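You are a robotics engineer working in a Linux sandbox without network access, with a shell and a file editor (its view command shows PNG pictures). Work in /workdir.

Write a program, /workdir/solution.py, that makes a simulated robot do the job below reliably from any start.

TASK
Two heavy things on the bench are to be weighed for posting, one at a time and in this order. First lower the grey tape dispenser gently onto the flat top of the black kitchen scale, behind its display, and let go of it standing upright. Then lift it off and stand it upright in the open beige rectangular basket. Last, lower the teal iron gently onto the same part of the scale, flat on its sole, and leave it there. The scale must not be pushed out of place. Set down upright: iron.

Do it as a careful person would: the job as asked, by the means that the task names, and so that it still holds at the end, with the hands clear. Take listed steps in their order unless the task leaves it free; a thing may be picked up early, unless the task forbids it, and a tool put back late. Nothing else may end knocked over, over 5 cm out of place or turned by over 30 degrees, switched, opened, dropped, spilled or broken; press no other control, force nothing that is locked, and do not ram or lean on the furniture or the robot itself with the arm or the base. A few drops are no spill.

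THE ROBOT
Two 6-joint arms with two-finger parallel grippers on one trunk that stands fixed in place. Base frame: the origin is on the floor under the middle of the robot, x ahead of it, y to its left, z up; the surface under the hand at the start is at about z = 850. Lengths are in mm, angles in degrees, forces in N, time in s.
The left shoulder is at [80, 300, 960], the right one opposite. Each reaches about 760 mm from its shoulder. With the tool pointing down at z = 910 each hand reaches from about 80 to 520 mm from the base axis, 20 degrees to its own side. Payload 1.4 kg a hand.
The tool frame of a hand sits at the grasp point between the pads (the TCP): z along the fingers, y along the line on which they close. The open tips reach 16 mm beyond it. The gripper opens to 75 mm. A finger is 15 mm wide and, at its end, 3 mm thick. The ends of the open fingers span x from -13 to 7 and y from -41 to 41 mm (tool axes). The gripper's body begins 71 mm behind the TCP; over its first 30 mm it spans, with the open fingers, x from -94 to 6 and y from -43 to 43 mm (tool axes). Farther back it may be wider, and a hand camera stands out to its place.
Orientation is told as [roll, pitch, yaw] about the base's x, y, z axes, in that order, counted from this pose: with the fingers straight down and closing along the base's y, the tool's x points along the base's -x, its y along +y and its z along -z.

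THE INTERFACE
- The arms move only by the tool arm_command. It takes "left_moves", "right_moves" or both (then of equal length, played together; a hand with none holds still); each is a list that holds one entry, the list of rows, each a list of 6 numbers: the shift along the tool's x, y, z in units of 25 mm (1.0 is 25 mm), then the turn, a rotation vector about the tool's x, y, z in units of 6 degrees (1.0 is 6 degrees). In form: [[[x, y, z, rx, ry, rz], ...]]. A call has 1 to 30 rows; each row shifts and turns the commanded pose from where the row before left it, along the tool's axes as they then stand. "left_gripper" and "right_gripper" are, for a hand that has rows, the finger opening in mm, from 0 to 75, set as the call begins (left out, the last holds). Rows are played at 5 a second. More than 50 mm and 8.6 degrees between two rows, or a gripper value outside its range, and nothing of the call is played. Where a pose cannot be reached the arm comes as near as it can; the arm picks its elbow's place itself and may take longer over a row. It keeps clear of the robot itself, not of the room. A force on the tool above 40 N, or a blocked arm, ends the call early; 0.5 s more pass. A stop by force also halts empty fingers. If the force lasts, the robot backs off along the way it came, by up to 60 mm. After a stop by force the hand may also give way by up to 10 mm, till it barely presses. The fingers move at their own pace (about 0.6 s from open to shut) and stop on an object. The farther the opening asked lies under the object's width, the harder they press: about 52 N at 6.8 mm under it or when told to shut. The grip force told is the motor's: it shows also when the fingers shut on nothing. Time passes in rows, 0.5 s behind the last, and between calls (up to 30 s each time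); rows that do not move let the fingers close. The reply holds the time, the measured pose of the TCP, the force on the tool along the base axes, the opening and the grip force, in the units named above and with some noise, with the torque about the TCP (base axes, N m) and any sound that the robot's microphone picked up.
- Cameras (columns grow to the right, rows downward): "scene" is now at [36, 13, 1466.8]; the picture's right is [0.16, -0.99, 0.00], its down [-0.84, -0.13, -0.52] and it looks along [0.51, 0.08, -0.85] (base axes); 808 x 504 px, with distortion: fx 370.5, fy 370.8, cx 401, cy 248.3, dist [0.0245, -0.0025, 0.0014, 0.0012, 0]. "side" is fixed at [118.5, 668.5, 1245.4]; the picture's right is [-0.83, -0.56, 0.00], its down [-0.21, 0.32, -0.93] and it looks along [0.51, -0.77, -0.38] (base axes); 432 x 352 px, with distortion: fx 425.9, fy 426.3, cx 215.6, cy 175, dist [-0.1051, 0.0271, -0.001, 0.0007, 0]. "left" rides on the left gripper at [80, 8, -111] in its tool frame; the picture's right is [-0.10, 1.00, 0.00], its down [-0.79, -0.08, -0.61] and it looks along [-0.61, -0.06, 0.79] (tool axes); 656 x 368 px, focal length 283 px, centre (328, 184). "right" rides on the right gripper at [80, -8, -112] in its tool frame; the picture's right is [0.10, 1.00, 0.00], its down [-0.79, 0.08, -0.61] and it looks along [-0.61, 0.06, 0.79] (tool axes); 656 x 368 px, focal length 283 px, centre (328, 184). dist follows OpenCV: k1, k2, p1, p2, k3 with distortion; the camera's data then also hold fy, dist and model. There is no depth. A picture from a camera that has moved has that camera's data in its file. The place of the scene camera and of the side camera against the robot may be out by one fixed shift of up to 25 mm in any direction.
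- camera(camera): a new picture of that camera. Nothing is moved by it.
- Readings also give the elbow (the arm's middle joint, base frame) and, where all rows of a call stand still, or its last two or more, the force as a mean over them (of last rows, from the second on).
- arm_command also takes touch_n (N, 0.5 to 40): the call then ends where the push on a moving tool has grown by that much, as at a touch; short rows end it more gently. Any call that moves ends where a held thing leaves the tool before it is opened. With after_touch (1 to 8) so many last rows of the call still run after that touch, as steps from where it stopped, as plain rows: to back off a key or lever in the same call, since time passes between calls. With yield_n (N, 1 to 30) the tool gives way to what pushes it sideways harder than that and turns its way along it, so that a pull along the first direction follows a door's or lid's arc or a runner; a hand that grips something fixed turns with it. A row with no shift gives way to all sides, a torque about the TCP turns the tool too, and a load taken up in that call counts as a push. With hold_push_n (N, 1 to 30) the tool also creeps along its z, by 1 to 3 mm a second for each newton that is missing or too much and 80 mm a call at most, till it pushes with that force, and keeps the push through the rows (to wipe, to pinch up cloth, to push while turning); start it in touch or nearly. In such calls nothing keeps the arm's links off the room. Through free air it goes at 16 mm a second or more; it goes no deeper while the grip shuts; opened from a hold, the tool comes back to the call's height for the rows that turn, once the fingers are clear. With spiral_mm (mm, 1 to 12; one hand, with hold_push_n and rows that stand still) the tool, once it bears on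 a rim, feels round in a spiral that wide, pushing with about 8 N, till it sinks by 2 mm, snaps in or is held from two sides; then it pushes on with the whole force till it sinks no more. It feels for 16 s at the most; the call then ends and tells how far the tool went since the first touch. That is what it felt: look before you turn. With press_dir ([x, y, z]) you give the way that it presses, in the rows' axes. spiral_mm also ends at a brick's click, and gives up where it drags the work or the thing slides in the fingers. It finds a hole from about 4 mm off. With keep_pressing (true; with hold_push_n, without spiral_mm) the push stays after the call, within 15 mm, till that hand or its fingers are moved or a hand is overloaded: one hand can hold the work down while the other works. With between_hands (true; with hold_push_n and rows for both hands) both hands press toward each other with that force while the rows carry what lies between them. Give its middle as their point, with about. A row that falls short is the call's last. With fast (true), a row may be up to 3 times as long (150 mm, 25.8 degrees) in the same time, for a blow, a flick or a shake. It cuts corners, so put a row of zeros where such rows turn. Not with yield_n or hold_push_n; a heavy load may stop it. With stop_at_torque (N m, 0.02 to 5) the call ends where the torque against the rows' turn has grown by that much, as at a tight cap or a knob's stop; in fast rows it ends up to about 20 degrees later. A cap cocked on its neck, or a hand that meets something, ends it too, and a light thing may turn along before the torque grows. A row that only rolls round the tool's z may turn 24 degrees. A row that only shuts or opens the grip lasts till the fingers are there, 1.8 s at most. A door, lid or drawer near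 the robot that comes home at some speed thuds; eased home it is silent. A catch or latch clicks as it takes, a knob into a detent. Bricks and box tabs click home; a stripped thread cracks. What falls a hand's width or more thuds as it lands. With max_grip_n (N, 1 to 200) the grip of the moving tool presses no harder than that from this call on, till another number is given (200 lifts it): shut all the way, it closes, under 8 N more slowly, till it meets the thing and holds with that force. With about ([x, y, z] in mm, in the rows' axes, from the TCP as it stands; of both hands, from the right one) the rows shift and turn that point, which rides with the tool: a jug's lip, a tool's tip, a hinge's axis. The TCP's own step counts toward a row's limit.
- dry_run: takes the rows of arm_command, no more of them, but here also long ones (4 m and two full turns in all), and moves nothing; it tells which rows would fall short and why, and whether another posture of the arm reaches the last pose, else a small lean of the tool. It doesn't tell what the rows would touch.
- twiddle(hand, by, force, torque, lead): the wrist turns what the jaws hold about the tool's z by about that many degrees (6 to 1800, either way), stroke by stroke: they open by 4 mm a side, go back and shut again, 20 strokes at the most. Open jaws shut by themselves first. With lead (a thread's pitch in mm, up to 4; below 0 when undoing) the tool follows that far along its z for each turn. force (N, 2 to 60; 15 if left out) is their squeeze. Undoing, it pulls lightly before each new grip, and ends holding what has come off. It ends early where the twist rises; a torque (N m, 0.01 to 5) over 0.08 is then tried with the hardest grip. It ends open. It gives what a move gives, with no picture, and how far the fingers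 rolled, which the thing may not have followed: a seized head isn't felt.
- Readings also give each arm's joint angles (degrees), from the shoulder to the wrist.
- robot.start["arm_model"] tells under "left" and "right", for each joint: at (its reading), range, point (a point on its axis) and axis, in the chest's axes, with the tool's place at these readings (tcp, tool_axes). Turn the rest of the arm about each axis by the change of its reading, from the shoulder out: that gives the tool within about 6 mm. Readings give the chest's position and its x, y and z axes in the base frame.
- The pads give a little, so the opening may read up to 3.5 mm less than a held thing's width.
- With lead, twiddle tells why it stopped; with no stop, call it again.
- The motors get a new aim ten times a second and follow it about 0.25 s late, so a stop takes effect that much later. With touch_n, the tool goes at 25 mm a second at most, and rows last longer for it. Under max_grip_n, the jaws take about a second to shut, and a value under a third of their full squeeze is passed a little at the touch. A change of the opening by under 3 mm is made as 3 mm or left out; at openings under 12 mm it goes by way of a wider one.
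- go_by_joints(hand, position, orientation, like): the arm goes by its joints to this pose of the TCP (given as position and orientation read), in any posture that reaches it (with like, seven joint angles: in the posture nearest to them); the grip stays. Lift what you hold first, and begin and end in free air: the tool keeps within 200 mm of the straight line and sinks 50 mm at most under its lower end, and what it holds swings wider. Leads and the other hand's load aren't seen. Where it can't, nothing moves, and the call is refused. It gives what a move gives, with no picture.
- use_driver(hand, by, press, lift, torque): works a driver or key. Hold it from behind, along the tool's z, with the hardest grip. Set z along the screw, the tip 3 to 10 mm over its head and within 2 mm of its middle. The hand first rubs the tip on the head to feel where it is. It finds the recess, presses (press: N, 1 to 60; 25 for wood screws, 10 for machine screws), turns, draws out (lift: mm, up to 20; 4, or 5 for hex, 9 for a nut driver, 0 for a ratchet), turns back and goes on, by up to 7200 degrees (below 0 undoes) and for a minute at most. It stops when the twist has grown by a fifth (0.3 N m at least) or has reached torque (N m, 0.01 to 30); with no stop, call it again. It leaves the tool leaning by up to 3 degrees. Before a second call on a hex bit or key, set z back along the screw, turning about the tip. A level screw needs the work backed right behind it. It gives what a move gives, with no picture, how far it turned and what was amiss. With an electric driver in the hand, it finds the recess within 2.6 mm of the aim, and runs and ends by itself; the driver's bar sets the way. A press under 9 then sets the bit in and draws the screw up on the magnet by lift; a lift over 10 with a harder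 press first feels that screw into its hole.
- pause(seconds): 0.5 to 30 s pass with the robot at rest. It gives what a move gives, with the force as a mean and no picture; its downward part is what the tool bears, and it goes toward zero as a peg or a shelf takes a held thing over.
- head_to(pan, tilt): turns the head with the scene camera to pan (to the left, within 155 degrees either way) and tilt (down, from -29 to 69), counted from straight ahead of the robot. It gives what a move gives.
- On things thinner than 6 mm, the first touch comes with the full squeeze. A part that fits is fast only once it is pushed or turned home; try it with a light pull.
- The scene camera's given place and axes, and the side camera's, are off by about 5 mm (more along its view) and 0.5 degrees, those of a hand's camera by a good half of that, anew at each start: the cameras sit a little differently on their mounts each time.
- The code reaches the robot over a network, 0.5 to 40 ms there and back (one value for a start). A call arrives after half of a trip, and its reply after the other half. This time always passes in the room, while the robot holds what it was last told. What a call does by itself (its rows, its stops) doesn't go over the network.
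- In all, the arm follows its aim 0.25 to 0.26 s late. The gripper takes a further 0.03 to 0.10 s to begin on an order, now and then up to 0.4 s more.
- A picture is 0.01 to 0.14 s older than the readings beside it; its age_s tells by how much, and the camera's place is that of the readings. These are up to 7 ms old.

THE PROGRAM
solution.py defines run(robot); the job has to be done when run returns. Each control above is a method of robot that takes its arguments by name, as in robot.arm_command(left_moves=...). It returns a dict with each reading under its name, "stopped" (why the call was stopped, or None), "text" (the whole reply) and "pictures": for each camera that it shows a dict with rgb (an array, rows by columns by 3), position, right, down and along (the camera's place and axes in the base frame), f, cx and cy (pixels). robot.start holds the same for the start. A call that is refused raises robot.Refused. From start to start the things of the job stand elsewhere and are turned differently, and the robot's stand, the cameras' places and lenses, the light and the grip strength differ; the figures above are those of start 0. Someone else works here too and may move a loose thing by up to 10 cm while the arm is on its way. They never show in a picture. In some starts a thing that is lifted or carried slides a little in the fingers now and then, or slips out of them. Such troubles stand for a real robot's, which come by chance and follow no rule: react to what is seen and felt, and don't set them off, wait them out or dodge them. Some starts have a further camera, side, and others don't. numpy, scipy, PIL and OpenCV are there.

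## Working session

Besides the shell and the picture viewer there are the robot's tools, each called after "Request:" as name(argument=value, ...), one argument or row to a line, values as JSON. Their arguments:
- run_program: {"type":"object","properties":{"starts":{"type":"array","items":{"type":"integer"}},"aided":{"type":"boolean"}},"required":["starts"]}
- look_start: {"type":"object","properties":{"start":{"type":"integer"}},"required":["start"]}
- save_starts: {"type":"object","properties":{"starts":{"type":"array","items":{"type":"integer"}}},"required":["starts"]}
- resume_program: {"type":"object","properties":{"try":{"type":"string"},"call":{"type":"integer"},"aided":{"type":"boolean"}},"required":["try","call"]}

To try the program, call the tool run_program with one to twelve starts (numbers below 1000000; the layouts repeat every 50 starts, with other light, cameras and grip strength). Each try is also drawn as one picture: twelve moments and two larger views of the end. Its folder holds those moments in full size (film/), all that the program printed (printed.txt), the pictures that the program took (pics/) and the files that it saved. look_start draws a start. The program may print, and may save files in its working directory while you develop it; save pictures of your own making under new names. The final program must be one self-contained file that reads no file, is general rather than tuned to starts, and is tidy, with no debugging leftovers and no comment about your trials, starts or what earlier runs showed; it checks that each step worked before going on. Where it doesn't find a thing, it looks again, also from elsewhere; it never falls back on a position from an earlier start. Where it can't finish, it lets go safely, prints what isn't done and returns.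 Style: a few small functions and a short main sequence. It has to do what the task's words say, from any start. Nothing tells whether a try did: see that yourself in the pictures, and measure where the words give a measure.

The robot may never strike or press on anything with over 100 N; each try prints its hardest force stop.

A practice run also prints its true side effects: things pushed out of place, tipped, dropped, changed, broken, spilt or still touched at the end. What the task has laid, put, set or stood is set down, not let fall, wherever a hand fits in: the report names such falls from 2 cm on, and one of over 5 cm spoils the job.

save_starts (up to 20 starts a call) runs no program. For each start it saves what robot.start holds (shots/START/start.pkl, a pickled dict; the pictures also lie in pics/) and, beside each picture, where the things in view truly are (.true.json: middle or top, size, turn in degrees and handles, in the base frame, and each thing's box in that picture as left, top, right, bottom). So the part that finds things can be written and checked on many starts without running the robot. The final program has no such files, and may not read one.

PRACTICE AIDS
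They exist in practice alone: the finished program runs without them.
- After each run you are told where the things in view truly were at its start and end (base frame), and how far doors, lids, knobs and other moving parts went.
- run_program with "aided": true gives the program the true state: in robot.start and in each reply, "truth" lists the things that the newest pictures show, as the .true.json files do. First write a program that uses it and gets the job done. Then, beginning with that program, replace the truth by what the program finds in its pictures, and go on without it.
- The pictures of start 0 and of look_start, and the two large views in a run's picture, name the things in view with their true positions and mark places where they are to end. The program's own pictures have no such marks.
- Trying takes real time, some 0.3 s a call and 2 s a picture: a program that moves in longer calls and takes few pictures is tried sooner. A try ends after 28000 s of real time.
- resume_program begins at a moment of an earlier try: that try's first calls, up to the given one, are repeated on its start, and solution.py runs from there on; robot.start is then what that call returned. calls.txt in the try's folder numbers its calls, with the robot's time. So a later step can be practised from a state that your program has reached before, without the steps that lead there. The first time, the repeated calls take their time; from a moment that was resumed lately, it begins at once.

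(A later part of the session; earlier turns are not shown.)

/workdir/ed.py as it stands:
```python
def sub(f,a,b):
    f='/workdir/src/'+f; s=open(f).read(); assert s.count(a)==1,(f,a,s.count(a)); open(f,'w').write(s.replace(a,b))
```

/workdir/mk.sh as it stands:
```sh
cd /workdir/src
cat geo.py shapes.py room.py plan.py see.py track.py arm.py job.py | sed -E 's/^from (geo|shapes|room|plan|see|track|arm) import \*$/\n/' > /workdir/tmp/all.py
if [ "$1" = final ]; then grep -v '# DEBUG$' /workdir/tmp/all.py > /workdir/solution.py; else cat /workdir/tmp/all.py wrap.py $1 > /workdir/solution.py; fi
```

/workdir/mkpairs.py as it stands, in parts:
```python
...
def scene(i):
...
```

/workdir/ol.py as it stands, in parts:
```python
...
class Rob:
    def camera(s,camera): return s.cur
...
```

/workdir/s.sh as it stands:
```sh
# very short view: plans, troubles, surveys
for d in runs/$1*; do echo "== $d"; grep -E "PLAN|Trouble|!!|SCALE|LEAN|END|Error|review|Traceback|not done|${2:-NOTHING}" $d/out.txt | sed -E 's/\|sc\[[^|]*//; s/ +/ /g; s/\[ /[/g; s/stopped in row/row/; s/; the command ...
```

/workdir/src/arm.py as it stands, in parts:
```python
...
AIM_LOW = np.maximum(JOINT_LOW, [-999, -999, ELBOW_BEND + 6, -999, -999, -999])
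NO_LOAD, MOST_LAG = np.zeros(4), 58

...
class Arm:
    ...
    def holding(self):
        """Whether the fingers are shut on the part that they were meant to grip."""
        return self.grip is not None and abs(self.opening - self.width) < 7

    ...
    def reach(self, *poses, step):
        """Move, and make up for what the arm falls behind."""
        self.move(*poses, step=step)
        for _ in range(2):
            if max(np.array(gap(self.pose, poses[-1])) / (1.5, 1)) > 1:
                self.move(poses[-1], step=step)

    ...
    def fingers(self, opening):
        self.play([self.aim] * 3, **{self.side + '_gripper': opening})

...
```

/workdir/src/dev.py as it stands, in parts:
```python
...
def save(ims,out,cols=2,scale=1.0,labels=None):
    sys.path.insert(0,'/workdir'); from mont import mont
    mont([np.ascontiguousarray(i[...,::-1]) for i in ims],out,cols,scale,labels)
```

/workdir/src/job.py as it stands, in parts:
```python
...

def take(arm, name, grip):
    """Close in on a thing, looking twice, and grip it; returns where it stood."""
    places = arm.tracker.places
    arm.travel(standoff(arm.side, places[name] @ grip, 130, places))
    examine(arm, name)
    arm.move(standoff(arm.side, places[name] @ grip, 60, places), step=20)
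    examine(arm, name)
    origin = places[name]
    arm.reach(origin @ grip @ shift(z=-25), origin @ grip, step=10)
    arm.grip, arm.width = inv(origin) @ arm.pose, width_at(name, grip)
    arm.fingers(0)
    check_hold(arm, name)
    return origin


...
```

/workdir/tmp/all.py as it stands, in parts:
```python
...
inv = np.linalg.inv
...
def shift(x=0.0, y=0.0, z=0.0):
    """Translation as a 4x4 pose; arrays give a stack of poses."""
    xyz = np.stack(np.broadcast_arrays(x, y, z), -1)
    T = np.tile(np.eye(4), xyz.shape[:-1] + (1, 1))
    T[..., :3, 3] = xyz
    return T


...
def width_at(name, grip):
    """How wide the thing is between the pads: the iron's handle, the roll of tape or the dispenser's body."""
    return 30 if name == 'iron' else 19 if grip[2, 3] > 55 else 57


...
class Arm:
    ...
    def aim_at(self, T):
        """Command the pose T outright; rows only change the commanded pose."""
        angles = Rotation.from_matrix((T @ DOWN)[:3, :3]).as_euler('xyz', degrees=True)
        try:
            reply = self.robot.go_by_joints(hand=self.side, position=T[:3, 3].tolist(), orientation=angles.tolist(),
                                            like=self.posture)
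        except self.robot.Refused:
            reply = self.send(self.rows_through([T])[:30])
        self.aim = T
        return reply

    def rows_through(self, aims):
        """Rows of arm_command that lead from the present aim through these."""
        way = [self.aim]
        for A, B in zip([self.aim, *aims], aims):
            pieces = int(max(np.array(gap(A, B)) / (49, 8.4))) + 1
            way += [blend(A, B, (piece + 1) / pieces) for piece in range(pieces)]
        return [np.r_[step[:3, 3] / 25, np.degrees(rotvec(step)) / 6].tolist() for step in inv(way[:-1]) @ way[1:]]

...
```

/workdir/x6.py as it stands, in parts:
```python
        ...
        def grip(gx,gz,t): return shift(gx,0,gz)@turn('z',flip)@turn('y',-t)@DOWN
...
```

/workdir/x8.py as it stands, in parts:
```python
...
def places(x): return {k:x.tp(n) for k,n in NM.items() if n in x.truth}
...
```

```bash
cd /workdir && sed -n 55,125p runs/043_start23/calls.txt | tr '\n' ';' | sed 's/arm_command/a/g; s/go_by_joints/j/g; s/ s / /g'; echo; ls runs/043_start23/pics | grep png | tr '\n' ' '; echo; python fin.py 044; sh s.sh 044
```

```text
55 137.5 a;56 140.0 a;57 141.2 a;58 142.9 a;59 147.1 a;60 149.6 a;61 155.8 a;62 156.6 j;63 157.6 head_to;64 157.6 camera;65 165.8 a;66 165.8 camera;67 168.1 a;68 168.1 camera;69 172.5 a;70 172.5 camera;71 176.5 a;72 176.6 camera;73 182.6 a;74 184.3 a;75 186.1 a;76 187.4 a;77 189.6 a;78 192.1 a;79 193.3 a;80 194.6 a;81 199.4 a;82 204.2 a;83 206.7 a;84 213.1 a;85 213.8 j;86 214.8 head_to;87 214.9 camera;88 223.1 a;89 223.1 camera;90 225.4 a;91 225.5 camera;92 229.8 a;93 229.8 camera;94 233.9 a;95 233.9 camera;96 239.8 a;97 241.5 a;98 243.3 a;99 244.6 a;100 246.8 a;101 249.3 a;102 250.5 a;103 251.8 a;104 256.6 a;105 261.4 a;106 263.9 a;107 270.3 a;108 271.0 j;109 272.0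 head_to;110 272.1 camera;111 279.8 a;112 279.8 camera;113 282.2 a;114 282.2 camera;115 286.5 a;116 286.6 camera;117 290.6 a;118 290.7 camera;119 296.6 a;120 298.4 a;121 300.1 a;122 301.7 a;123 301.7 camera;124 303.0 j;125 303.8 j;
000_left.png 000_right.png 000_scene.png 000_side.png 011_scene.png 015_left.png 018_left.png 024_left.png 028_left.png 031_left.png 049_scene.png 052_left.png 054_left.png 060_left.png 064_left.png 068_left.png 085_scene.png 087_left.png 090_left.png 092_left.png 094_left.png 112_scene.png 114_left.png 116_left.png 119_left.png 121_left.png 139_scene.png 141_left.png 143_left.png 146_left.png 148_left.png 154_left.png 163_left.png 180_left.png 181_scene.png 227_scene.png 229_right.png 231_right.png 235_right.png 246_right.png 269_right.png 290_scene.png 292_scene.png 
044_start23 basket 28/0 scale 0/0 iron [-2. -5.] 0 D tilt 0 F24 []
044_start25 basket 0/0 scale 0/0 iron [ 8. 10.] 0 D tilt 0 F28 []
== runs/044_start23
PLAN turn 425.96 308.21 [2 0 22] 10
PLAN left D ['scale', 'basket'] 215.1 [10 0 23] 40 spot [18 0] 125
PLAN left D ['basket'] 207.03 [34 0 67] 66 spot [-16 0] 90
PLAN right iron ['scale'] 0.1 [14.7 1 120.6] 41 spot [18 0] -100
END 321.4
== runs/044_start25
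PLAN left D ['scale', 'basket'] 0.15 [10 0 23] 40 spot [18 0] 135
PLAN left D ['basket'] 0.1 [16 0 27] 47 spot [0 0] 180
PLAN right iron ['scale'] 0.26 [7.2 2.9 124.8] 36 spot [18 0] -80
END 225.2
```

```bash
cd /workdir && cat > solution.py <<'E'
import pickle
def run(robot):
    s = robot.start
    print({k: s[k] for k in s if k.startswith('left') or k == 't'})
    r = robot.camera(camera='left')
    print([(t['name'], t['centre'], t['yaw'], t['tilt']) for t in r.get('truth', []) if 'centre' in t and t['name'] in ('tape dispenser', 'kitchen scale')])
    robot.camera(camera='scene')
E
```

```text
(no output)
```

Request:
resume_program(
  try="043_start23",
  call=75,
  aided=true,
)

```text
start 23: the program ran to its end; ended at 186 s after 2 calls; force stops 0; side effects: none; picture: runs/045_start23/film.png
truly, at the start (base frame, mm): tape dispenser middle [478.0, 198.0, 886.0], turned -73.0 degrees; kitchen scale pan top [528.0, -50.0, 868.0], turned -90.0 degrees; scrap basket top [818.0, 117.0, 856.0], turned 66.0 degrees; iron middle [454.0, -388.0, 926.0], turned 170.0 degrees; iron heat dial middle [439.0, -385.0, 929.0], turned to 0.0 degrees (shut 0.0, open 270.0); kitchen scale tare button middle [424.0, -105.0, 869.0], slid to -0.0 (shut 0.0, open 2.0); felt square middle [492.0, 388.0, 851.0], its own corners [[400.0, 498.0, 851.0], [381.0, 302.0, 851.0], [578.0, 282.0, 852.0], [598.0, 478.0, 851.0]], 100% lying open; kitchen scale middle [510.0, -50.0, 859.0], turned -90.0 degrees; tailors chalk drawer middle [586.0, -3.0, 688.0], slid to 0.0 (shut 0.0, open 382.0)
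truly, at the end (base frame, mm): tape dispenser middle [528.0, -50.0, 904.0], turned 125.0 degrees; kitchen scale pan top [528.0, -50.0, 868.0], turned -90.0 degrees; iron middle [454.0, -388.0, 926.0], turned 170.0 degrees; kitchen scale middle [510.0, -50.0, 859.0], turned -90.0 degrees; kitchen scale tare button middle [424.0, -105.0, 869.0], slid to -0.0 (shut 0.0, open 2.0); tailors chalk drawer middle [586.0, -3.0, 688.0], slid to 0.0 (shut 0.0, open 382.0); iron heat dial middle [439.0, -385.0, 929.0], turned to 0.0 degrees (shut 0.0, open 270.0); foil board middle [220.0, -700.0, 852.0], turned -180.0 degrees; embossing mill crank middle [100.0, -783.0, 1001.0], turned to 0.0 degrees (shut 0.0, open 1080.0); scrap basket middle [818.0, 117.0, 885.0], turned 66.0 degrees; felt square middle [493.0, 388.0, 851.0], its own corners [[400.0, 498.0, 851.0], [382.0, 302.0, 851.0], [580.0, 283.0, 852.0], [598.0, 479.0, 851.0]], 100% lying open; big beads drawer middle [586.0, -3.0, 510.0], slid to 0.0 (shut 0.0, open 382.0); embossing mill bed middle [200.0, -900.0, 885.0], slid to 0.0 (shut 0.0, open 200.0); embossing mill pattern roll middle [100.0, -900.0, 916.0], turned to 0.0 degrees (shut 0.0, open 360.0)
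truly, parts that move: iron heat dial turns from 0 (shut) to 270 (open) degrees: 0 at the start, 0 to 0 on the way, 0 at the end; kitchen scale tare button slides from 0 (shut) to 2 (open) mm: -0 at the start, -0 to -0 on the way, -0 at the end; tailors chalk drawer slides from 0 (shut) to 382 (open) mm: 0 at the start, 0 to 0 on the way, 0 at the end; embossing mill crank turns from 0 (shut) to 1080 (open) degrees: 0 at the start, 0 to 0 on the way, 0 at the end; embossing mill bed slides from 0 (shut) to 200 (open) mm: 0 at the start, 0 to 0 on the way, 0 at the end; drum carder drum turns from 0 (shut) to 360 (open) degrees: 0 at the start, 0 to 0 on the way, 0 at the end; big beads drawer slides from 0 (shut) to 382 (open) mm: 0 at the start, 0 to 0 on the way, 0 at the end; embossing mill pattern roll turns from 0 (shut) to 360 (open) degrees: 0 at the start, 0 to 0 on the way, 0 at the end
{'t': 186.1, 'left_position': [512.0, -24.3, 930.4], 'left_orientation': [-3.9, -64.8, -49.6], 'left_ft_force': [3.5, -2.4, -0.8], 'left_moment': [-0.01, 0.0, 0.04], 'left_width': 74.8, 'left_gripper_force': 0.1, 'left_joint angles': [30.0, 28.2, 0.0, 103.4, -14.4, 68.5, -8.9], 'left_elbow': [184.8, 227.9, 1193.0], "left joints allow a turn about the tool's z of": [110.0, -130.0]}
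[('tape dispenser', [528.0, -50.0, 904.0], 125.0, 0), ('kitchen scale', [510.0, -50.0, 859.0], -90.0, 0)]
```

Request:
resume_program(
  try="043_start23",
  call=76,
  aided=true,
)

```text
start 23: the program ran to its end; ended at 188 s after 2 calls; force stops 0; side effects: tape is still touched; picture: runs/046_start23/film.png
truly, at the start (base frame, mm): tape dispenser middle [478.0, 198.0, 886.0], turned -73.0 degrees; kitchen scale pan top [528.0, -50.0, 868.0], turned -90.0 degrees; scrap basket top [818.0, 117.0, 856.0], turned 66.0 degrees; iron middle [454.0, -388.0, 926.0], turned 170.0 degrees; iron heat dial middle [439.0, -385.0, 929.0], turned to 0.0 degrees (shut 0.0, open 270.0); kitchen scale tare button middle [424.0, -105.0, 869.0], slid to -0.0 (shut 0.0, open 2.0); felt square middle [492.0, 388.0, 851.0], its own corners [[400.0, 498.0, 851.0], [381.0, 302.0, 851.0], [578.0, 282.0, 852.0], [598.0, 478.0, 851.0]], 100% lying open; kitchen scale middle [510.0, -50.0, 859.0], turned -90.0 degrees; tailors chalk drawer middle [586.0, -3.0, 688.0], slid to 0.0 (shut 0.0, open 382.0)
truly, at the end (base frame, mm): tape dispenser middle [527.0, -50.0, 904.0], turned 125.0 degrees; scrap basket top [818.0, 117.0, 856.0], turned 66.0 degrees; iron middle [454.0, -388.0, 926.0], turned 170.0 degrees; kitchen scale middle [510.0, -50.0, 859.0], turned -90.0 degrees; kitchen scale tare button middle [424.0, -105.0, 869.0], slid to -0.0 (shut 0.0, open 2.0); tailors chalk drawer middle [586.0, -3.0, 688.0], slid to 0.0 (shut 0.0, open 382.0); iron heat dial middle [439.0, -385.0, 929.0], turned to 0.0 degrees (shut 0.0, open 270.0); foil board middle [220.0, -700.0, 852.0], turned -180.0 degrees; embossing mill crank middle [100.0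, -783.0, 1001.0], turned to 0.0 degrees (shut 0.0, open 1080.0); scrap basket middle [818.0, 117.0, 885.0], turned 66.0 degrees; foil board middle [-20.0, -700.0, 852.0], turned -180.0 degrees; felt square middle [493.0, 388.0, 851.0], its own corners [[400.0, 498.0, 851.0], [382.0, 302.0, 851.0], [580.0, 283.0, 852.0], [598.0, 479.0, 851.0]], 100% lying open; big beads drawer middle [586.0, -3.0, 510.0], slid to 0.0 (shut 0.0, open 382.0); embossing mill bed middle [200.0, -900.0, 885.0], slid to 0.0 (shut 0.0, open 200.0); embossing mill pattern roll middle [100.0, -900.0, 916.0], turned to 0.0 degrees (shut 0.0, open 360.0)
truly, parts that move: iron heat dial turns from 0 (shut) to 270 (open) degrees: 0 at the start, 0 to 0 on the way, 0 at the end; kitchen scale tare button slides from 0 (shut) to 2 (open) mm: -0 at the start, -0 to -0 on the way, -0 at the end; tailors chalk drawer slides from 0 (shut) to 382 (open) mm: 0 at the start, 0 to 0 on the way, 0 at the end; embossing mill crank turns from 0 (shut) to 1080 (open) degrees: 0 at the start, 0 to 0 on the way, 0 at the end; big beads drawer slides from 0 (shut) to 382 (open) mm: 0 at the start, 0 to 0 on the way, 0 at the end; embossing mill bed slides from 0 (shut) to 200 (open) mm: 0 at the start, 0 to 0 on the way, 0 at the end; embossing mill pattern roll turns from 0 (shut) to 360 (open) degrees: 0 at the start, 0 to 0 on the way, 0 at the end
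{'t': 187.4, 'left_position': [511.2, -23.3, 928.8], 'left_orientation': [-4.1, -64.3, -49.5], 'left_ft_force': [1.1, -1.3, 0.2], 'left_mean force': [1.5, -1.5, -0.36], 'left_moment': [-0.07, -0.09, 0.04], 'left_width': 57.4, 'left_gripper_force': 57.8, 'left_joint angles': [30.0, 28.2, 0.0, 103.4, -13.9, 68.4, -9.0], 'left_elbow': [184.9, 228.1, 1193.0], "left joints allow a turn about the tool's z of": [110.0, -130.0]}
[('tape dispenser', [527.0, -50.0, 904.0], 125.0, 0), ('kitchen scale', [510.0, -50.0, 859.0], -90.0, 0)]
```

```bash
cd /workdir && sed -n '100,175p' runs/043_start25/calls.txt | tr '\n' ';' | sed 's/arm_command/a/g; s/go_by_joints/j/g; s/ s / /g'; echo; sed -n '/PLAN right iron/,$p' runs/044_start25/out.txt | sed -E 's/\|ba\[[^|S]*//; s/ +/ /g; s/\[ /[/g' | cut -c1-170
```

```text
100 167.0 j;101 167.7 j;102 168.4 j;103 169.2 j;104 169.9 j;105 170.6 j;106 171.3 j;107 172.0 j;108 174.6 a;109 175.7 a;110 177.4 a;111 181.6 a;112 184.3 a;113 189.4 a;114 190.1 j;115 191.1 head_to;116 191.1 camera;117 197.3 a;118 197.3 camera;119 200.8 a;120 200.8 camera;121 205.0 a;122 206.8 a;123 208.3 a;124 208.3 camera;125 209.7 j;126 210.4 j;127 211.1 j;128 211.8 j;129 212.6 j;130 213.3 j;131 214.1 j;132 214.9 j;133 215.6 j;134 215.6 camera;135 216.8 j;136 217.6 j;137 218.4 j;138 219.2 j;139 219.9 j;140 220.7 j;141 221.4 j;142 222.2 j;143 222.9 j;144 223.7 j;145 224.4 j;146 225.2 j;147 226.0 j;148 226.7 j;149 226.7 camera;150 227.9 j;151 228.7 j;152 229.4 j;153 230.2 j;154 230.9 j;155 231.6 j;156 232.3 j;157 233.1 j;158 233.8 j;159 234.5 j;160 235.2 j;161 235.9 j;162 236.7 j;163 239.2 a;164 240.3 a;165 241.6 a;166 245.8 a;167 251.5 a;168 252.2 j;169 253.2 head_to;170 253.2 camera;171 257.2 head_to;172 257.2 camera;
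PLAN right iron ['scale'] 0.26 [7.2 2.9 124.8] 36 spot [18. 0.] -80
 89 163.7 examine iron m0.75 n306 x 6.0 d[0.1 -5.4 2.5] |sc[6 -2 0]-0 |ir[4 -7 0]-1 z850 t0
 91 167.0 examine iron m0.66 n383 x 2.9 d[-2.8 1.9 -3.3] |sc[6 -2 0]-0 |ir[4 -6 0]-1 z850 t0
 96 176.4 held iron m0.94 n476 x 0.0 d[0. 0. 0.] w28 grip[7. 0.9 123.1] rot[0. 0. 0.] seen |sc[6 -2 0]-0 |ir[5 -7 0]-1 z850 t0
102 182.7 held iron m0.84 n476 x 0.0 d[0. 0. 0.] w28 grip[7. 0.9 123.1] rot[0. 0. -0.] seen |sc[6 -2 0]-0 |ir[7 -6 5]-0 z895 t1
116 193.8 over off[4.1 -0.7 4.5] [0.1 -1.3 -0.4]
117 193.8 held iron m0.64 n476 x 0.0 d[-0.5 2. 0. ] w29 grip[7.5 -0.1 124.4] rot[-0. -0. -0.] seen sc0.9 ba0.0 |sc[4 0 0]-1 |ir[4 -10 9]-1 z884 t1
125 200.2 near off[-2.1 0.6 3.9] [0.1 0. 0.2]
130 203.8 touch off[5. 2.5 10.3] [1.2 -2.3 0.1]
131 206.4 borne off[4.1 2.5 3.7] [1.3 -1.8 0.3]
132 207.5 relaxed off[0. 0. 0.] [0. 0. 0.]
138 220.6 survey |sc[5 -2 0]-1 |ir[3 -3 0]1 |di[7 -1 0]-1
140 225.2 survey |sc[5 -2 0]-1 |ir[3 -3 0]1 |di[8 -1 0]-1
END 225.2
```

```bash
cd /workdir && cat > solution.py <<'E'
def run(robot):
    s = robot.start
    print([s[k] for k in ('t', 'right_position', 'right_orientation', 'right_ft_force', 'right_width') if k in s])
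    r = robot.camera(camera='scene')
    print([(t['name'], t['centre'], t['yaw'], t['tilt'], t['foot_top_z']) for t in r.get('truth', []) if 'centre' in t and t['name'] in ('iron', 'kitchen scale')])
E
```

```text
(no output)
```

Request:
resume_program(
  try="043_start25",
  call=162,
  aided=true,
)

```text
start 25: the program ran to its end; ended at 237 s after 1 calls; force stops 0; side effects: iron is still touched; picture: runs/047_start25/film.png
truly, at the start (base frame, mm): tape dispenser middle [477.0, 251.0, 886.0], turned -148.0 degrees; kitchen scale pan top [578.0, 0.0, 868.0], turned -90.0 degrees; scrap basket top [700.0, 197.0, 856.0], turned 176.0 degrees; iron middle [529.0, -336.0, 926.0], turned -59.0 degrees; iron heat dial middle [537.0, -349.0, 929.0], turned to 0.0 degrees (shut 0.0, open 270.0); felt square middle [542.0, 438.0, 851.0], its own corners [[450.0, 548.0, 851.0], [431.0, 352.0, 851.0], [628.0, 332.0, 852.0], [648.0, 528.0, 851.0]], 100% lying open; kitchen scale tare button middle [474.0, -55.0, 869.0], slid to -0.0 (shut 0.0, open 2.0); kitchen scale middle [560.0, 0.0, 859.0], turned -90.0 degrees; scrap basket middle [700.0, 197.0, 885.0], turned 176.0 degrees; foil board middle [30.0, -650.0, 852.0], turned -180.0 degrees
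truly, at the end (base frame, mm): tape dispenser middle [700.0, 197.0, 892.0], turned 176.0 degrees; kitchen scale pan top [580.0, -4.0, 868.0], turned -87.0 degrees; iron middle [586.0, 3.0, 945.0], turned -79.0 degrees; iron heat dial middle [589.0, -11.0, 949.0], turned to 0.0 degrees (shut 0.0, open 270.0); kitchen scale middle [562.0, -5.0, 859.0], turned -87.0 degrees; kitchen scale tare button middle [479.0, -65.0, 869.0], slid to -0.0 (shut 0.0, open 2.0); scrap basket middle [700.0, 197.0, 885.0], turned 176.0 degrees; tailors chalk drawer middle [636.0, 47.0, 688.0], slid to 0.0 (shut 0.0, open 382.0); felt square middle [542.0, 438.0, 851.0], its own corners [[450.0, 548.0, 851.0], [431.0, 352.0, 851.0], [628.0, 332.0, 852.0], [648.0, 528.0, 851.0]], 100% lying open
truly, parts that move: iron heat dial turns from 0 (shut) to 270 (open) degrees: 0 at the start, 0 to 0.4 on the way, 0 at the end; kitchen scale tare button slides from 0 (shut) to 2 (open) mm: -0 at the start, -0 to -0 on the way, -0 at the end; embossing mill crank turns from 0 (shut) to 1080 (open) degrees: 0 at the start, 0 to 0 on the way, 0 at the end; embossing mill bed slides from 0 (shut) to 200 (open) mm: 0 at the start, 0 to 0 on the way, 0 at the end; embossing mill pattern roll turns from 0 (shut) to 360 (open) degrees: 0 at the start, 0 to 0 on the way, 0 at the end; tailors chalk drawer slides from 0 (shut) to 382 (open) mm: 0 at the start, 0 to 0 on the way, 0 at the end; big beads drawer slides from 0 (shut) to 382 (open) mm: 0 at the start, 0 to 0 on the way, 0 at the end
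[236.7, [591.7, 1.8, 1007.7], [39.9, 5.8, -71.2], [10.4, 4.9, -7.0], 27.7]
[('iron', [586.0, 3.0, 945.0], -79.0, 2, [866.0, 1024.0]), ('kitchen scale', [562.0, -5.0, 859.0], -87.0, 0, [850.0, 868.0])]
```

Request:
resume_program(
  try="043_start25",
  call=149,
  aided=true,
)

```text
start 25: the program ran to its end; ended at 227 s after 1 calls; force stops 0; side effects: iron is still touched; picture: runs/048_start25/film.png
truly, at the start (base frame, mm): tape dispenser middle [477.0, 251.0, 886.0], turned -148.0 degrees; kitchen scale pan top [578.0, 0.0, 868.0], turned -90.0 degrees; scrap basket top [700.0, 197.0, 856.0], turned 176.0 degrees; iron middle [529.0, -336.0, 926.0], turned -59.0 degrees; iron heat dial middle [537.0, -349.0, 929.0], turned to 0.0 degrees (shut 0.0, open 270.0); felt square middle [542.0, 438.0, 851.0], its own corners [[450.0, 548.0, 851.0], [431.0, 352.0, 851.0], [628.0, 332.0, 852.0], [648.0, 528.0, 851.0]], 100% lying open; kitchen scale tare button middle [474.0, -55.0, 869.0], slid to -0.0 (shut 0.0, open 2.0); kitchen scale middle [560.0, 0.0, 859.0], turned -90.0 degrees; scrap basket middle [700.0, 197.0, 885.0], turned 176.0 degrees; foil board middle [30.0, -650.0, 852.0], turned -180.0 degrees
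truly, at the end (base frame, mm): tape dispenser middle [700.0, 197.0, 892.0], turned 176.0 degrees; kitchen scale pan top [580.0, -4.0, 868.0], turned -87.0 degrees; iron middle [585.0, -10.0, 966.0], turned -77.0 degrees; iron heat dial middle [588.0, -24.0, 970.0], turned to 0.1 degrees (shut 0.0, open 270.0); kitchen scale middle [562.0, -5.0, 859.0], turned -87.0 degrees; kitchen scale tare button middle [479.0, -65.0, 869.0], slid to -0.0 (shut 0.0, open 2.0); scrap basket middle [700.0, 197.0, 885.0], turned 176.0 degrees; tailors chalk drawer middle [636.0, 47.0, 688.0], slid to 0.0 (shut 0.0, open 382.0); felt square middle [542.0, 438.0, 851.0], its own corners [[450.0, 548.0, 851.0], [431.0, 352.0, 851.0], [628.0, 332.0, 852.0], [648.0, 528.0, 851.0]], 100% lying open
truly, parts that move: iron heat dial turns from 0 (shut) to 270 (open) degrees: 0 at the start, 0 to 0.4 on the way, 0.1 at the end; kitchen scale tare button slides from 0 (shut) to 2 (open) mm: -0 at the start, -0 to -0 on the way, -0 at the end; embossing mill crank turns from 0 (shut) to 1080 (open) degrees: 0 at the start, 0 to 0 on the way, 0 at the end; embossing mill bed slides from 0 (shut) to 200 (open) mm: 0 at the start, 0 to 0 on the way, 0 at the end; embossing mill pattern roll turns from 0 (shut) to 360 (open) degrees: 0 at the start, 0 to 0 on the way, 0 at the end; tailors chalk drawer slides from 0 (shut) to 382 (open) mm: 0 at the start, 0 to 0 on the way, 0 at the end; big beads drawer slides from 0 (shut) to 382 (open) mm: 0 at the start, 0 to 0 on the way, 0 at the end
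[226.7, [591.6, -9.7, 1026.3], [37.6, 3.6, -69.6], [-8.0, -4.5, -15.9], 27.7]
[('iron', [585.0, -10.0, 966.0], -77.0, 3, [883.0, 1049.0]), ('kitchen scale', [562.0, -5.0, 859.0], -87.0, 0, [850.0, 868.0])]
```

```bash
cd /workdir && python - <<'E'
import glob, json, numpy as np
from PIL import Image, ImageDraw
fs=sorted(glob.glob('runs/043_start25/pics/*scene.png'))[1:]
print([f[-13:] for f in fs])
W=Image.new('RGB',(300*len(fs[:6]),260))
for i,f in enumerate(fs[:6]):
    im=Image.open(f).crop((290,180,440,310)).resize((300,260),Image.LANCZOS); d=ImageDraw.Draw(im); d.text((4,4),f[-13:-10],fill='red')
    for x in (80,180): d.line((x,0,x,260),fill='lime')
    W.paste(im,(300*i,0))
W.save('tmp/v.png')
E
```

```text
['011_scene.png', '023_scene.png', '063_scene.png', '141_scene.png', '199_scene.png', '201_scene.png']
```

View /workdir/tmp/v.png

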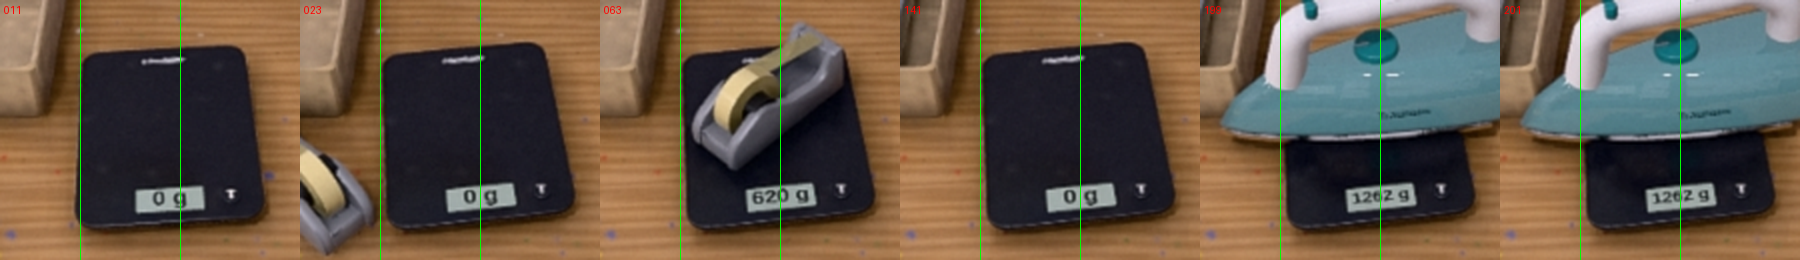

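```bash
cd /workdir && python - <<'E'
from ed import sub
sub('job.py','''def take(arm, name, grip):''','''def clasp(arm, origin, grip):
    """Move in on a thing at `origin` and shut the fingers; if they meet a wider part under the grip, try a little higher."""
    way = [origin @ grip @ shift(z=-25), origin @ grip]
    for _ in range(3):
        arm.reach(*way, step=10)
        arm.grip = inv(origin) @ arm.pose
        arm.fingers(0)
        if arm.opening < arm.width + WIDTH_SLACK:
            return
        print('   !! wide', arm.opening, arm.grip[:3, 3])  # DEBUG
        arm.grip, way = None, [shift(z=3) @ way[-1]]
        arm.fingers(75)


def take(arm, name, grip):''')
sub('job.py','''    origin = places[name]
    arm.reach(origin @ grip @ shift(z=-25), origin @ grip, step=10)
    arm.grip, arm.width = inv(origin) @ arm.pose, width_at(name, grip)
    arm.fingers(0)
''','''    origin, arm.width = places[name], width_at(name, grip)
    clasp(arm, origin, grip)
''')
sub('arm.py','abs(self.opening - self.width) < 7','abs(self.opening - self.width) < WIDTH_SLACK')
sub('arm.py','NO_LOAD, MOST_LAG = np.zeros(4), 58','NO_LOAD, MOST_LAG, WIDTH_SLACK = np.zeros(4), 58, 7')
E
sh mk.sh
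```

```text
(no output)
```

Request:
run_program(
  starts=[73,123,173,78,166,165],
  aided=true,
)

```text
start 73: the program ran to its end; ended at 369 s after 225 calls; force stops 1, the hardest at 40 N; side effects: none; picture: runs/049_start73/film.png
truly, at the start (base frame, mm): tape dispenser middle [478.0, 198.0, 886.0], turned -73.0 degrees; kitchen scale pan top [528.0, -50.0, 868.0], turned -90.0 degrees; scrap basket top [818.0, 117.0, 856.0], turned 66.0 degrees; iron middle [454.0, -388.0, 926.0], turned 170.0 degrees; iron heat dial middle [439.0, -385.0, 929.0], turned to 0.0 degrees (shut 0.0, open 270.0); kitchen scale tare button middle [424.0, -105.0, 869.0], slid to -0.0 (shut 0.0, open 2.0); felt square middle [492.0, 388.0, 851.0], its own corners [[400.0, 498.0, 851.0], [381.0, 302.0, 851.0], [578.0, 282.0, 852.0], [598.0, 478.0, 851.0]], 100% lying open; kitchen scale middle [510.0, -50.0, 859.0], turned -90.0 degrees; tailors chalk drawer middle [586.0, -3.0, 688.0], slid to 0.0 (shut 0.0, open 382.0)
truly, at the end (base frame, mm): tape dispenser middle [784.0, 111.0, 892.0], turned 156.0 degrees; kitchen scale pan top [528.0, -50.0, 868.0], turned -90.0 degrees; iron middle [527.0, -50.0, 944.0], turned -95.0 degrees; foil board middle [220.0, -700.0, 852.0], turned -180.0 degrees; embossing mill crank middle [100.0, -783.0, 1001.0], turned to 0.0 degrees (shut 0.0, open 1080.0); felt square middle [493.0, 388.0, 851.0], its own corners [[400.0, 498.0, 851.0], [383.0, 302.0, 851.0], [580.0, 283.0, 852.0], [598.0, 479.0, 851.0]], 100% lying open; drum carder crank middle [596.0, 670.0, 996.0], turned to 0.0 degrees (shut 0.0, open 360.0); foil board middle [-20.0, -700.0, 852.0], turned -180.0 degrees; embossing mill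 bed middle [200.0, -900.0, 885.0], slid to 0.0 (shut 0.0, open 200.0); embossing mill pattern roll middle [100.0, -900.0, 916.0], turned to 0.0 degrees (shut 0.0, open 360.0)
truly, parts that move: iron heat dial turns from 0 (shut) to 270 (open) degrees: 0 at the start, 0 to 0 on the way, 0 at the end; kitchen scale tare button slides from 0 (shut) to 2 (open) mm: -0 at the start, -0 to -0 on the way, -0 at the end; tailors chalk drawer slides from 0 (shut) to 382 (open) mm: 0 at the start, 0 to 0 on the way, 0 at the end; drum carder crank turns from 0 (shut) to 360 (open) degrees: 0 at the start, 0 to 0 on the way, 0 at the end; embossing mill crank turns from 0 (shut) to 1080 (open) degrees: 0 at the start, 0 to 0 on the way, 0 at the end; embossing mill bed slides from 0 (shut) to 200 (open) mm: 0 at the start, 0 to 0 on the way, 0 at the end; drum carder drum turns from 0 (shut) to 360 (open) degrees: 0 at the start, 0 to 0 on the way, 0 at the end; big beads drawer slides from 0 (shut) to 382 (open) mm: 0 at the start, 0 to 0 on the way, 0 at the end

start 123: the program ran to its end; ended at 503 s after 305 calls; force stops 0; side effects: none; picture: runs/049_start123/film.png
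truly, at the start (base frame, mm): tape dispenser middle [478.0, 198.0, 886.0], turned -73.0 degrees; kitchen scale pan top [528.0, -50.0, 868.0], turned -90.0 degrees; scrap basket top [818.0, 117.0, 856.0], turned 66.0 degrees; iron middle [454.0, -388.0, 926.0], turned 170.0 degrees; iron heat dial middle [439.0, -385.0, 929.0], turned to 0.0 degrees (shut 0.0, open 270.0); felt square middle [492.0, 388.0, 851.0], its own corners [[400.0, 498.0, 851.0], [381.0, 302.0, 851.0], [578.0, 282.0, 852.0], [598.0, 478.0, 851.0]], 100% lying open; kitchen scale tare button middle [424.0, -105.0, 869.0], slid to -0.0 (shut 0.0, open 2.0); kitchen scale middle [510.0, -50.0, 859.0], turned -90.0 degrees; tailors chalk drawer middle [586.0, -3.0, 688.0], slid to 0.0 (shut 0.0, open 382.0)
truly, at the end (base frame, mm): tape dispenser middle [783.0, 111.0, 892.0], turned 156.0 degrees; kitchen scale pan top [528.0, -50.0, 868.0], turned -90.0 degrees; iron middle [520.0, -67.0, 944.0], turned -95.0 degrees; foil board middle [220.0, -700.0, 852.0], turned -180.0 degrees; embossing mill crank middle [100.0, -783.0, 1001.0], turned to 0.0 degrees (shut 0.0, open 1080.0); felt square middle [493.0, 388.0, 851.0], its own corners [[400.0, 498.0, 851.0], [382.0, 302.0, 851.0], [580.0, 283.0, 852.0], [598.0, 479.0, 851.0]], 100% lying open; drum carder crank middle [596.0, 670.0, 996.0], turned to 0.0 degrees (shut 0.0, open 360.0); foil board middle [-20.0, -700.0, 852.0], turned -180.0 degrees; embossing mill bed middle [200.0, -900.0, 885.0], slid to 0.0 (shut 0.0, open 200.0); embossing mill pattern roll middle [100.0, -900.0, 916.0], turned to 0.0 degrees (shut 0.0, open 360.0)
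truly, parts that move: iron heat dial turns from 0 (shut) to 270 (open) degrees: 0 at the start, 0 to 0 on the way, 0 at the end; kitchen scale tare button slides from 0 (shut) to 2 (open) mm: -0 at the start, -0 to -0 on the way, -0 at the end; tailors chalk drawer slides from 0 (shut) to 382 (open) mm: 0 at the start, 0 to 0 on the way, 0 at the end; drum carder crank turns from 0 (shut) to 360 (open) degrees: 0 at the start, 0 to 0 on the way, 0 at the end; embossing mill crank turns from 0 (shut) to 1080 (open) degrees: 0 at the start, 0 to 0 on the way, 0 at the end; embossing mill bed slides from 0 (shut) to 200 (open) mm: 0 at the start, 0 to 0 on the way, 0 at the end; embossing mill pattern roll turns from 0 (shut) to 360 (open) degrees: 0 at the start, 0 to 0 on the way, 0 at the end; drum carder drum turns from 0 (shut) to 360 (open) degrees: 0 at the start, 0 to 0 on the way, 0 at the end

start 173: the program ran to its end; ended at 318 s after 203 calls; force stops 0; side effects: none; picture: runs/049_start173/film.png
truly, at the start (base frame, mm): tape dispenser middle [478.0, 198.0, 886.0], turned -73.0 degrees; kitchen scale pan top [528.0, -50.0, 868.0], turned -90.0 degrees; scrap basket top [818.0, 117.0, 856.0], turned 66.0 degrees; iron middle [454.0, -388.0, 926.0], turned 170.0 degrees; iron heat dial middle [439.0, -385.0, 929.0], turned to 0.0 degrees (shut 0.0, open 270.0); kitchen scale tare button middle [424.0, -105.0, 869.0], slid to -0.0 (shut 0.0, open 2.0); felt square middle [492.0, 388.0, 851.0], its own corners [[400.0, 498.0, 851.0], [381.0, 302.0, 851.0], [578.0, 282.0, 852.0], [598.0, 478.0, 851.0]], 100% lying open; kitchen scale middle [510.0, -50.0, 859.0], turned -90.0 degrees; tailors chalk drawer middle [586.0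, -3.0, 688.0], slid to 0.0 (shut 0.0, open 382.0)
truly, at the end (base frame, mm): tape dispenser middle [781.0, 112.0, 892.0], turned 157.0 degrees; kitchen scale pan top [528.0, -50.0, 868.0], turned -90.0 degrees; iron middle [526.0, -49.0, 944.0], turned -95.0 degrees; foil board middle [220.0, -700.0, 852.0], turned -180.0 degrees; embossing mill crank middle [100.0, -783.0, 1001.0], turned to 0.0 degrees (shut 0.0, open 1080.0); felt square middle [493.0, 388.0, 851.0], its own corners [[400.0, 498.0, 851.0], [381.0, 302.0, 851.0], [579.0, 282.0, 852.0], [598.0, 478.0, 851.0]], 100% lying open; drum carder crank middle [596.0, 670.0, 996.0], turned to 0.0 degrees (shut 0.0, open 360.0); foil board middle [-20.0, -700.0, 852.0], turned -180.0 degrees; embossing mill bed middle [200.0, -900.0, 885.0], slid to 0.0 (shut 0.0, open 200.0); embossing mill pattern roll middle [100.0, -900.0, 916.0], turned to 0.0 degrees (shut 0.0, open 360.0)
truly, parts that move: iron heat dial turns from 0 (shut) to 270 (open) degrees: 0 at the start, 0 to 0 on the way, 0 at the end; kitchen scale tare button slides from 0 (shut) to 2 (open) mm: -0 at the start, -0 to -0 on the way, -0 at the end; tailors chalk drawer slides from 0 (shut) to 382 (open) mm: 0 at the start, 0 to 0 on the way, 0 at the end; drum carder crank turns from 0 (shut) to 360 (open) degrees: 0 at the start, 0 to 0 on the way, 0 at the end; embossing mill crank turns from 0 (shut) to 1080 (open) degrees: 0 at the start, 0 to 0 on the way, 0 at the end; embossing mill bed slides from 0 (shut) to 200 (open) mm: 0 at the start, 0 to 0 on the way, 0 at the end; drum carder drum turns from 0 (shut) to 360 (open) degrees: 0 at the start, 0 to 0 on the way, 0 at the end; big beads drawer slides from 0 (shut) to 382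 (open) mm: 0 at the start, 0 to 0 on the way, 0 at the end

start 78: the program ran to its end; ended at 249 s after 158 calls; force stops 0; side effects: none; picture: runs/049_start78/film.png
truly, at the start (base frame, mm): tape dispenser middle [390.0, 128.0, 886.0], turned 65.0 degrees; kitchen scale pan top [478.0, -100.0, 868.0], turned -90.0 degrees; scrap basket top [772.0, 81.0, 856.0], turned 158.0 degrees; iron middle [611.0, -426.0, 926.0], turned 123.0 degrees; felt square middle [442.0, 338.0, 851.0], its own corners [[350.0, 448.0, 851.0], [331.0, 252.0, 851.0], [528.0, 232.0, 852.0], [548.0, 428.0, 851.0]], 100% lying open; kitchen scale tare button middle [374.0, -155.0, 869.0], slid to -0.0 (shut 0.0, open 2.0); kitchen scale middle [460.0, -100.0, 859.0], turned -90.0 degrees; iron heat dial middle [603.0, -413.0, 929.0], turned to 0.0 degrees (shut 0.0, open 270.0); linen square middle [715.0, 336.0, 851.0], its own corners [[606.0, 433.0, 852.0], [615.0, 238.0, 851.0], [812.0, 246.0, 853.0], [803.0, 440.0, 853.0]], 100% lying open; tailors chalk drawer middle [536.0, -53.0, 688.0], slid to 0.0 (shut 0.0, open 382.0); drum carder crank middle [546.0, 620.0, 996.0], turned to 0.0 degrees (shut 0.0, open 360.0); drum carder drum middle [650.0, 620.0, 960.0], turned to 0.0 degrees (shut 0.0, open 360.0); scrap basket middle [772.0, 81.0, 885.0], turned 158.0 degrees
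truly, at the end (base frame, mm): tape dispenser middle [773.0, 76.0, 892.0], turned 158.0 degrees; kitchen scale pan top [478.0, -100.0, 868.0], turned -90.0 degrees; iron middle [478.0, -110.0, 944.0], turned -99.0 degrees; drum carder crank middle [546.0, 620.0, 996.0], turned to 0.0 degrees (shut 0.0, open 360.0); foil board middle [170.0, -750.0, 852.0], turned -180.0 degrees; felt square middle [442.0, 338.0, 851.0], its own corners [[350.0, 448.0, 851.0], [331.0, 252.0, 851.0], [528.0, 232.0, 852.0], [548.0, 428.0, 851.0]], 100% lying open; drum carder drum middle [650.0, 620.0, 960.0], turned to 0.0 degrees (shut 0.0, open 360.0); kitchen scale tare button middle [374.0, -155.0, 869.0], slid to -0.0 (shut 0.0, open 2.0); wool feed board middle [470.0, 820.0, 862.0], turned -90.0 degrees
truly, parts that move: kitchen scale tare button slides from 0 (shut) to 2 (open) mm: -0 at the start, -0 to -0 on the way, -0 at the end; iron heat dial turns from 0 (shut) to 270 (open) degrees: 0 at the start, 0 to 0 on the way, 0 at the end; tailors chalk drawer slides from 0 (shut) to 382 (open) mm: 0 at the start, 0 to 0 on the way, 0 at the end; drum carder crank turns from 0 (shut) to 360 (open) degrees: 0 at the start, 0 to 0 on the way, 0 at the end; drum carder drum turns from 0 (shut) to 360 (open) degrees: 0 at the start, 0 to 0 on the way, 0 at the end; embossing mill crank turns from 0 (shut) to 1080 (open) degrees: 0 at the start, 0 to 0 on the way, 0 at the end; big beads drawer slides from 0 (shut) to 382 (open) mm: 0 at the start, 0 to 0 on the way, 0 at the end

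start 166: the program ran to its end; ended at 258 s after 176 calls; force stops 0; side effects: none; picture: runs/049_start166/film.png
truly, at the start (base frame, mm): tape dispenser middle [437.0, 134.0, 886.0], turned -150.0 degrees; kitchen scale pan top [528.0, -100.0, 868.0], turned -90.0 degrees; scrap basket top [810.0, 94.0, 856.0], turned -141.0 degrees; iron middle [634.0, -438.0, 926.0], turned 37.0 degrees; felt square middle [492.0, 338.0, 851.0], its own corners [[400.0, 448.0, 851.0], [381.0, 252.0, 851.0], [578.0, 232.0, 852.0], [598.0, 428.0, 851.0]], 100% lying open; kitchen scale tare button middle [424.0, -155.0, 869.0], slid to -0.0 (shut 0.0, open 2.0); kitchen scale middle [510.0, -100.0, 859.0], turned -90.0 degrees; iron heat dial middle [646.0, -429.0, 929.0], turned to 0.0 degrees (shut 0.0, open 270.0); tailors chalk drawer middle [586.0, -53.0, 688.0], slid to 0.0 (shut 0.0, open 382.0); linen square middle [765.0, 336.0, 851.0], its own corners [[656.0, 433.0, 852.0], [665.0, 238.0, 851.0], [862.0, 246.0, 853.0], [853.0, 440.0, 853.0]], 100% lying open; drum carder crank middle [596.0, 620.0, 996.0], turned to 0.0 degrees (shut 0.0, open 360.0); drum carder drum middle [700.0, 620.0, 960.0], turned to 0.0 degrees (shut 0.0, open 360.0)
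truly, at the end (base frame, mm): tape dispenser middle [777.0, 88.0, 892.0], turned 171.0 degrees; kitchen scale pan top [528.0, -100.0, 868.0], turned -90.0 degrees; iron middle [523.0, -93.0, 944.0], turned 90.0 degrees; foil board middle [220.0, -750.0, 852.0], turned -180.0 degrees; embossing mill crank middle [100.0, -833.0, 1001.0], turned to 0.0 degrees (shut 0.0, open 1080.0); drum carder crank middle [596.0, 620.0, 996.0], turned to 0.0 degrees (shut 0.0, open 360.0); felt square middle [492.0, 338.0, 851.0], its own corners [[400.0, 448.0, 851.0], [381.0, 252.0, 851.0], [578.0, 232.0, 852.0], [598.0, 428.0, 851.0]], 100% lying open; foil board middle [-20.0, -750.0, 852.0], turned -180.0 degrees
truly, parts that move: kitchen scale tare button slides from 0 (shut) to 2 (open) mm: -0 at the start, -0 to -0 on the way, -0 at the end; iron heat dial turns from 0 (shut) to 270 (open) degrees: 0 at the start, 0 to 0 on the way, 0 at the end; tailors chalk drawer slides from 0 (shut) to 382 (open) mm: 0 at the start, 0 to 0 on the way, 0 at the end; drum carder crank turns from 0 (shut) to 360 (open) degrees: 0 at the start, 0 to 0 on the way, 0 at the end; drum carder drum turns from 0 (shut) to 360 (open) degrees: 0 at the start, 0 to 0 on the way, 0 at the end; embossing mill crank turns from 0 (shut) to 1080 (open) degrees: 0 at the start, 0 to 0 on the way, 0 at the end; big beads drawer slides from 0 (shut) to 382 (open) mm: 0 at the start, 0 to 0 on the way, 0 at the end

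start 165: the program ran to its end; ended at 313 s after 185 calls; force stops 0; side effects: none; picture: runs/049_start165/film.png
truly, at the start (base frame, mm): tape dispenser middle [382.0, 112.0, 886.0], turned -68.0 degrees; kitchen scale pan top [478.0, -100.0, 868.0], turned -90.0 degrees; scrap basket top [735.0, 95.0, 856.0], turned 81.0 degrees; iron middle [470.0, -365.0, 926.0], turned -44.0 degrees; felt square middle [442.0, 338.0, 851.0], its own corners [[350.0, 448.0, 851.0], [331.0, 252.0, 851.0], [528.0, 232.0, 852.0], [548.0, 428.0, 851.0]], 100% lying open; kitchen scale tare button middle [374.0, -155.0, 869.0], slid to -0.0 (shut 0.0, open 2.0); iron heat dial middle [481.0, -375.0, 929.0], turned to 0.0 degrees (shut 0.0, open 270.0); kitchen scale middle [460.0, -100.0, 859.0], turned -90.0 degrees; linen square middle [715.0, 336.0, 851.0], its own corners [[606.0, 433.0, 852.0], [615.0, 238.0, 851.0], [812.0, 246.0, 853.0], [803.0, 440.0, 853.0]], 100% lying open; drum carder crank middle [546.0, 620.0, 996.0], turned to 0.0 degrees (shut 0.0, open 360.0); tailors chalk drawer middle [536.0, -53.0, 688.0], slid to 0.0 (shut 0.0, open 382.0); scrap basket middle [735.0, 95.0, 885.0], turned 81.0 degrees; drum carder drum middle [650.0, 620.0, 960.0], turned to 0.0 degrees (shut 0.0, open 360.0)
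truly, at the end (base frame, mm): tape dispenser middle [739.0, 112.0, 892.0], turned 171.0 degrees; kitchen scale pan top [478.0, -100.0, 868.0], turned -90.0 degrees; scrap basket top [735.0, 95.0, 856.0], turned 81.0 degrees; iron middle [473.0, -113.0, 944.0], turned 84.0 degrees; drum carder crank middle [546.0, 620.0, 996.0], turned to 0.0 degrees (shut 0.0, open 360.0); foil board middle [170.0, -750.0, 852.0], turned -180.0 degrees; felt square middle [443.0, 338.0, 851.0], its own corners [[350.0, 448.0, 851.0], [331.0, 252.0, 851.0], [529.0, 232.0, 852.0], [548.0, 428.0, 851.0]], 100% lying open; wool feed board middle [470.0, 820.0, 862.0], turned -90.0 degrees; drum carder drum middle [650.0, 620.0, 960.0], turned to 0.0 degrees (shut 0.0, open 360.0); kitchen scale tare button middle [374.0, -155.0, 869.0], slid to -0.0 (shut 0.0, open 2.0)
truly, parts that move: kitchen scale tare button slides from 0 (shut) to 2 (open) mm: -0 at the start, -0 to -0 on the way, -0 at the end; iron heat dial turns from 0 (shut) to 270 (open) degrees: 0 at the start, 0 to 0 on the way, 0 at the end; drum carder crank turns from 0 (shut) to 360 (open) degrees: 0 at the start, 0 to 0 on the way, 0 at the end; tailors chalk drawer slides from 0 (shut) to 382 (open) mm: 0 at the start, 0 to 0 on the way, 0 at the end; drum carder drum turns from 0 (shut) to 360 (open) degrees: 0 at the start, 0 to 0 on the way, 0 at the end; embossing mill crank turns from 0 (shut) to 1080 (open) degrees: 0 at the start, 0 to 0 on the way, 0 at the end; big beads drawer slides from 0 (shut) to 382 (open) mm: 0 at the start, 0 to 0 on the way, 0 at the end
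```

```bash
cd /workdir && cp -r src old/src_ctx9c; python fin.py 049; sh s.sh 049 | grep -v "^PLAN left D \['\|^PLAN right\|review"
```

```text
049_start123 basket 29/0 scale 0/0 iron [ -8. -17.] 0 D tilt 0 F23 [(87, 'tape', [893, 868, 868, 868]), (117, 'tape', [880, 892, 868, 868]), (226, 'iron', [892, 864, 850, 850])]
049_start165 basket 0/0 scale 0/0 iron [ -5. -13.] 0 D tilt 0 F21 []
049_start166 basket 14/1 scale 0/0 iron [-5.  7.] 0 D tilt 0 F23 []
049_start173 basket 30/1 scale 0/0 iron [-2.  1.] 0 D tilt 0 F24 []
049_start73 basket 27/0 scale 0/0 iron [-1.  0.] 0 D tilt 0 F26 []
049_start78 basket 0/0 scale 0/0 iron [  0. -10.] 0 D tilt 0 F24 []
== runs/049_start123
PLAN turn 526.6 353.39 [2 0 22] 10
 !! 194.9 stopped (left hand): the held thing left the tool
Trouble: the held thing left the tool.
Trouble: the D is not in the hand.
 !! 250.9 stopped (left hand): the held thing left the tool
Trouble: the held thing left the tool.
Trouble: the D is not in the hand.
 !! 392.6 stopped (right hand): the held thing left the tool
Trouble: the held thing left the tool.
Trouble: the iron is not in the hand.
Trouble: the iron is not where it was.
END 502.9
== runs/049_start165
PLAN turn 17.33 0.92 [2 0 22] 10
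END 313.1
== runs/049_start166
END 258.3
== runs/049_start173
PLAN turn 390.21 237.02 [2 0 22] 10
END 318.1
== runs/049_start73
PLAN turn 467.47 329.27 [2 0 22] 10
 !! 107.0 row 1 (left hand): the force on the tool passed its limit at 40 N (the readings are from after the stop)
Trouble: row 1 (left hand): the force on the tool passed its limit at 40 N (the readings are from after the stop)
END 368.5
== runs/049_start78
END 248.9
```

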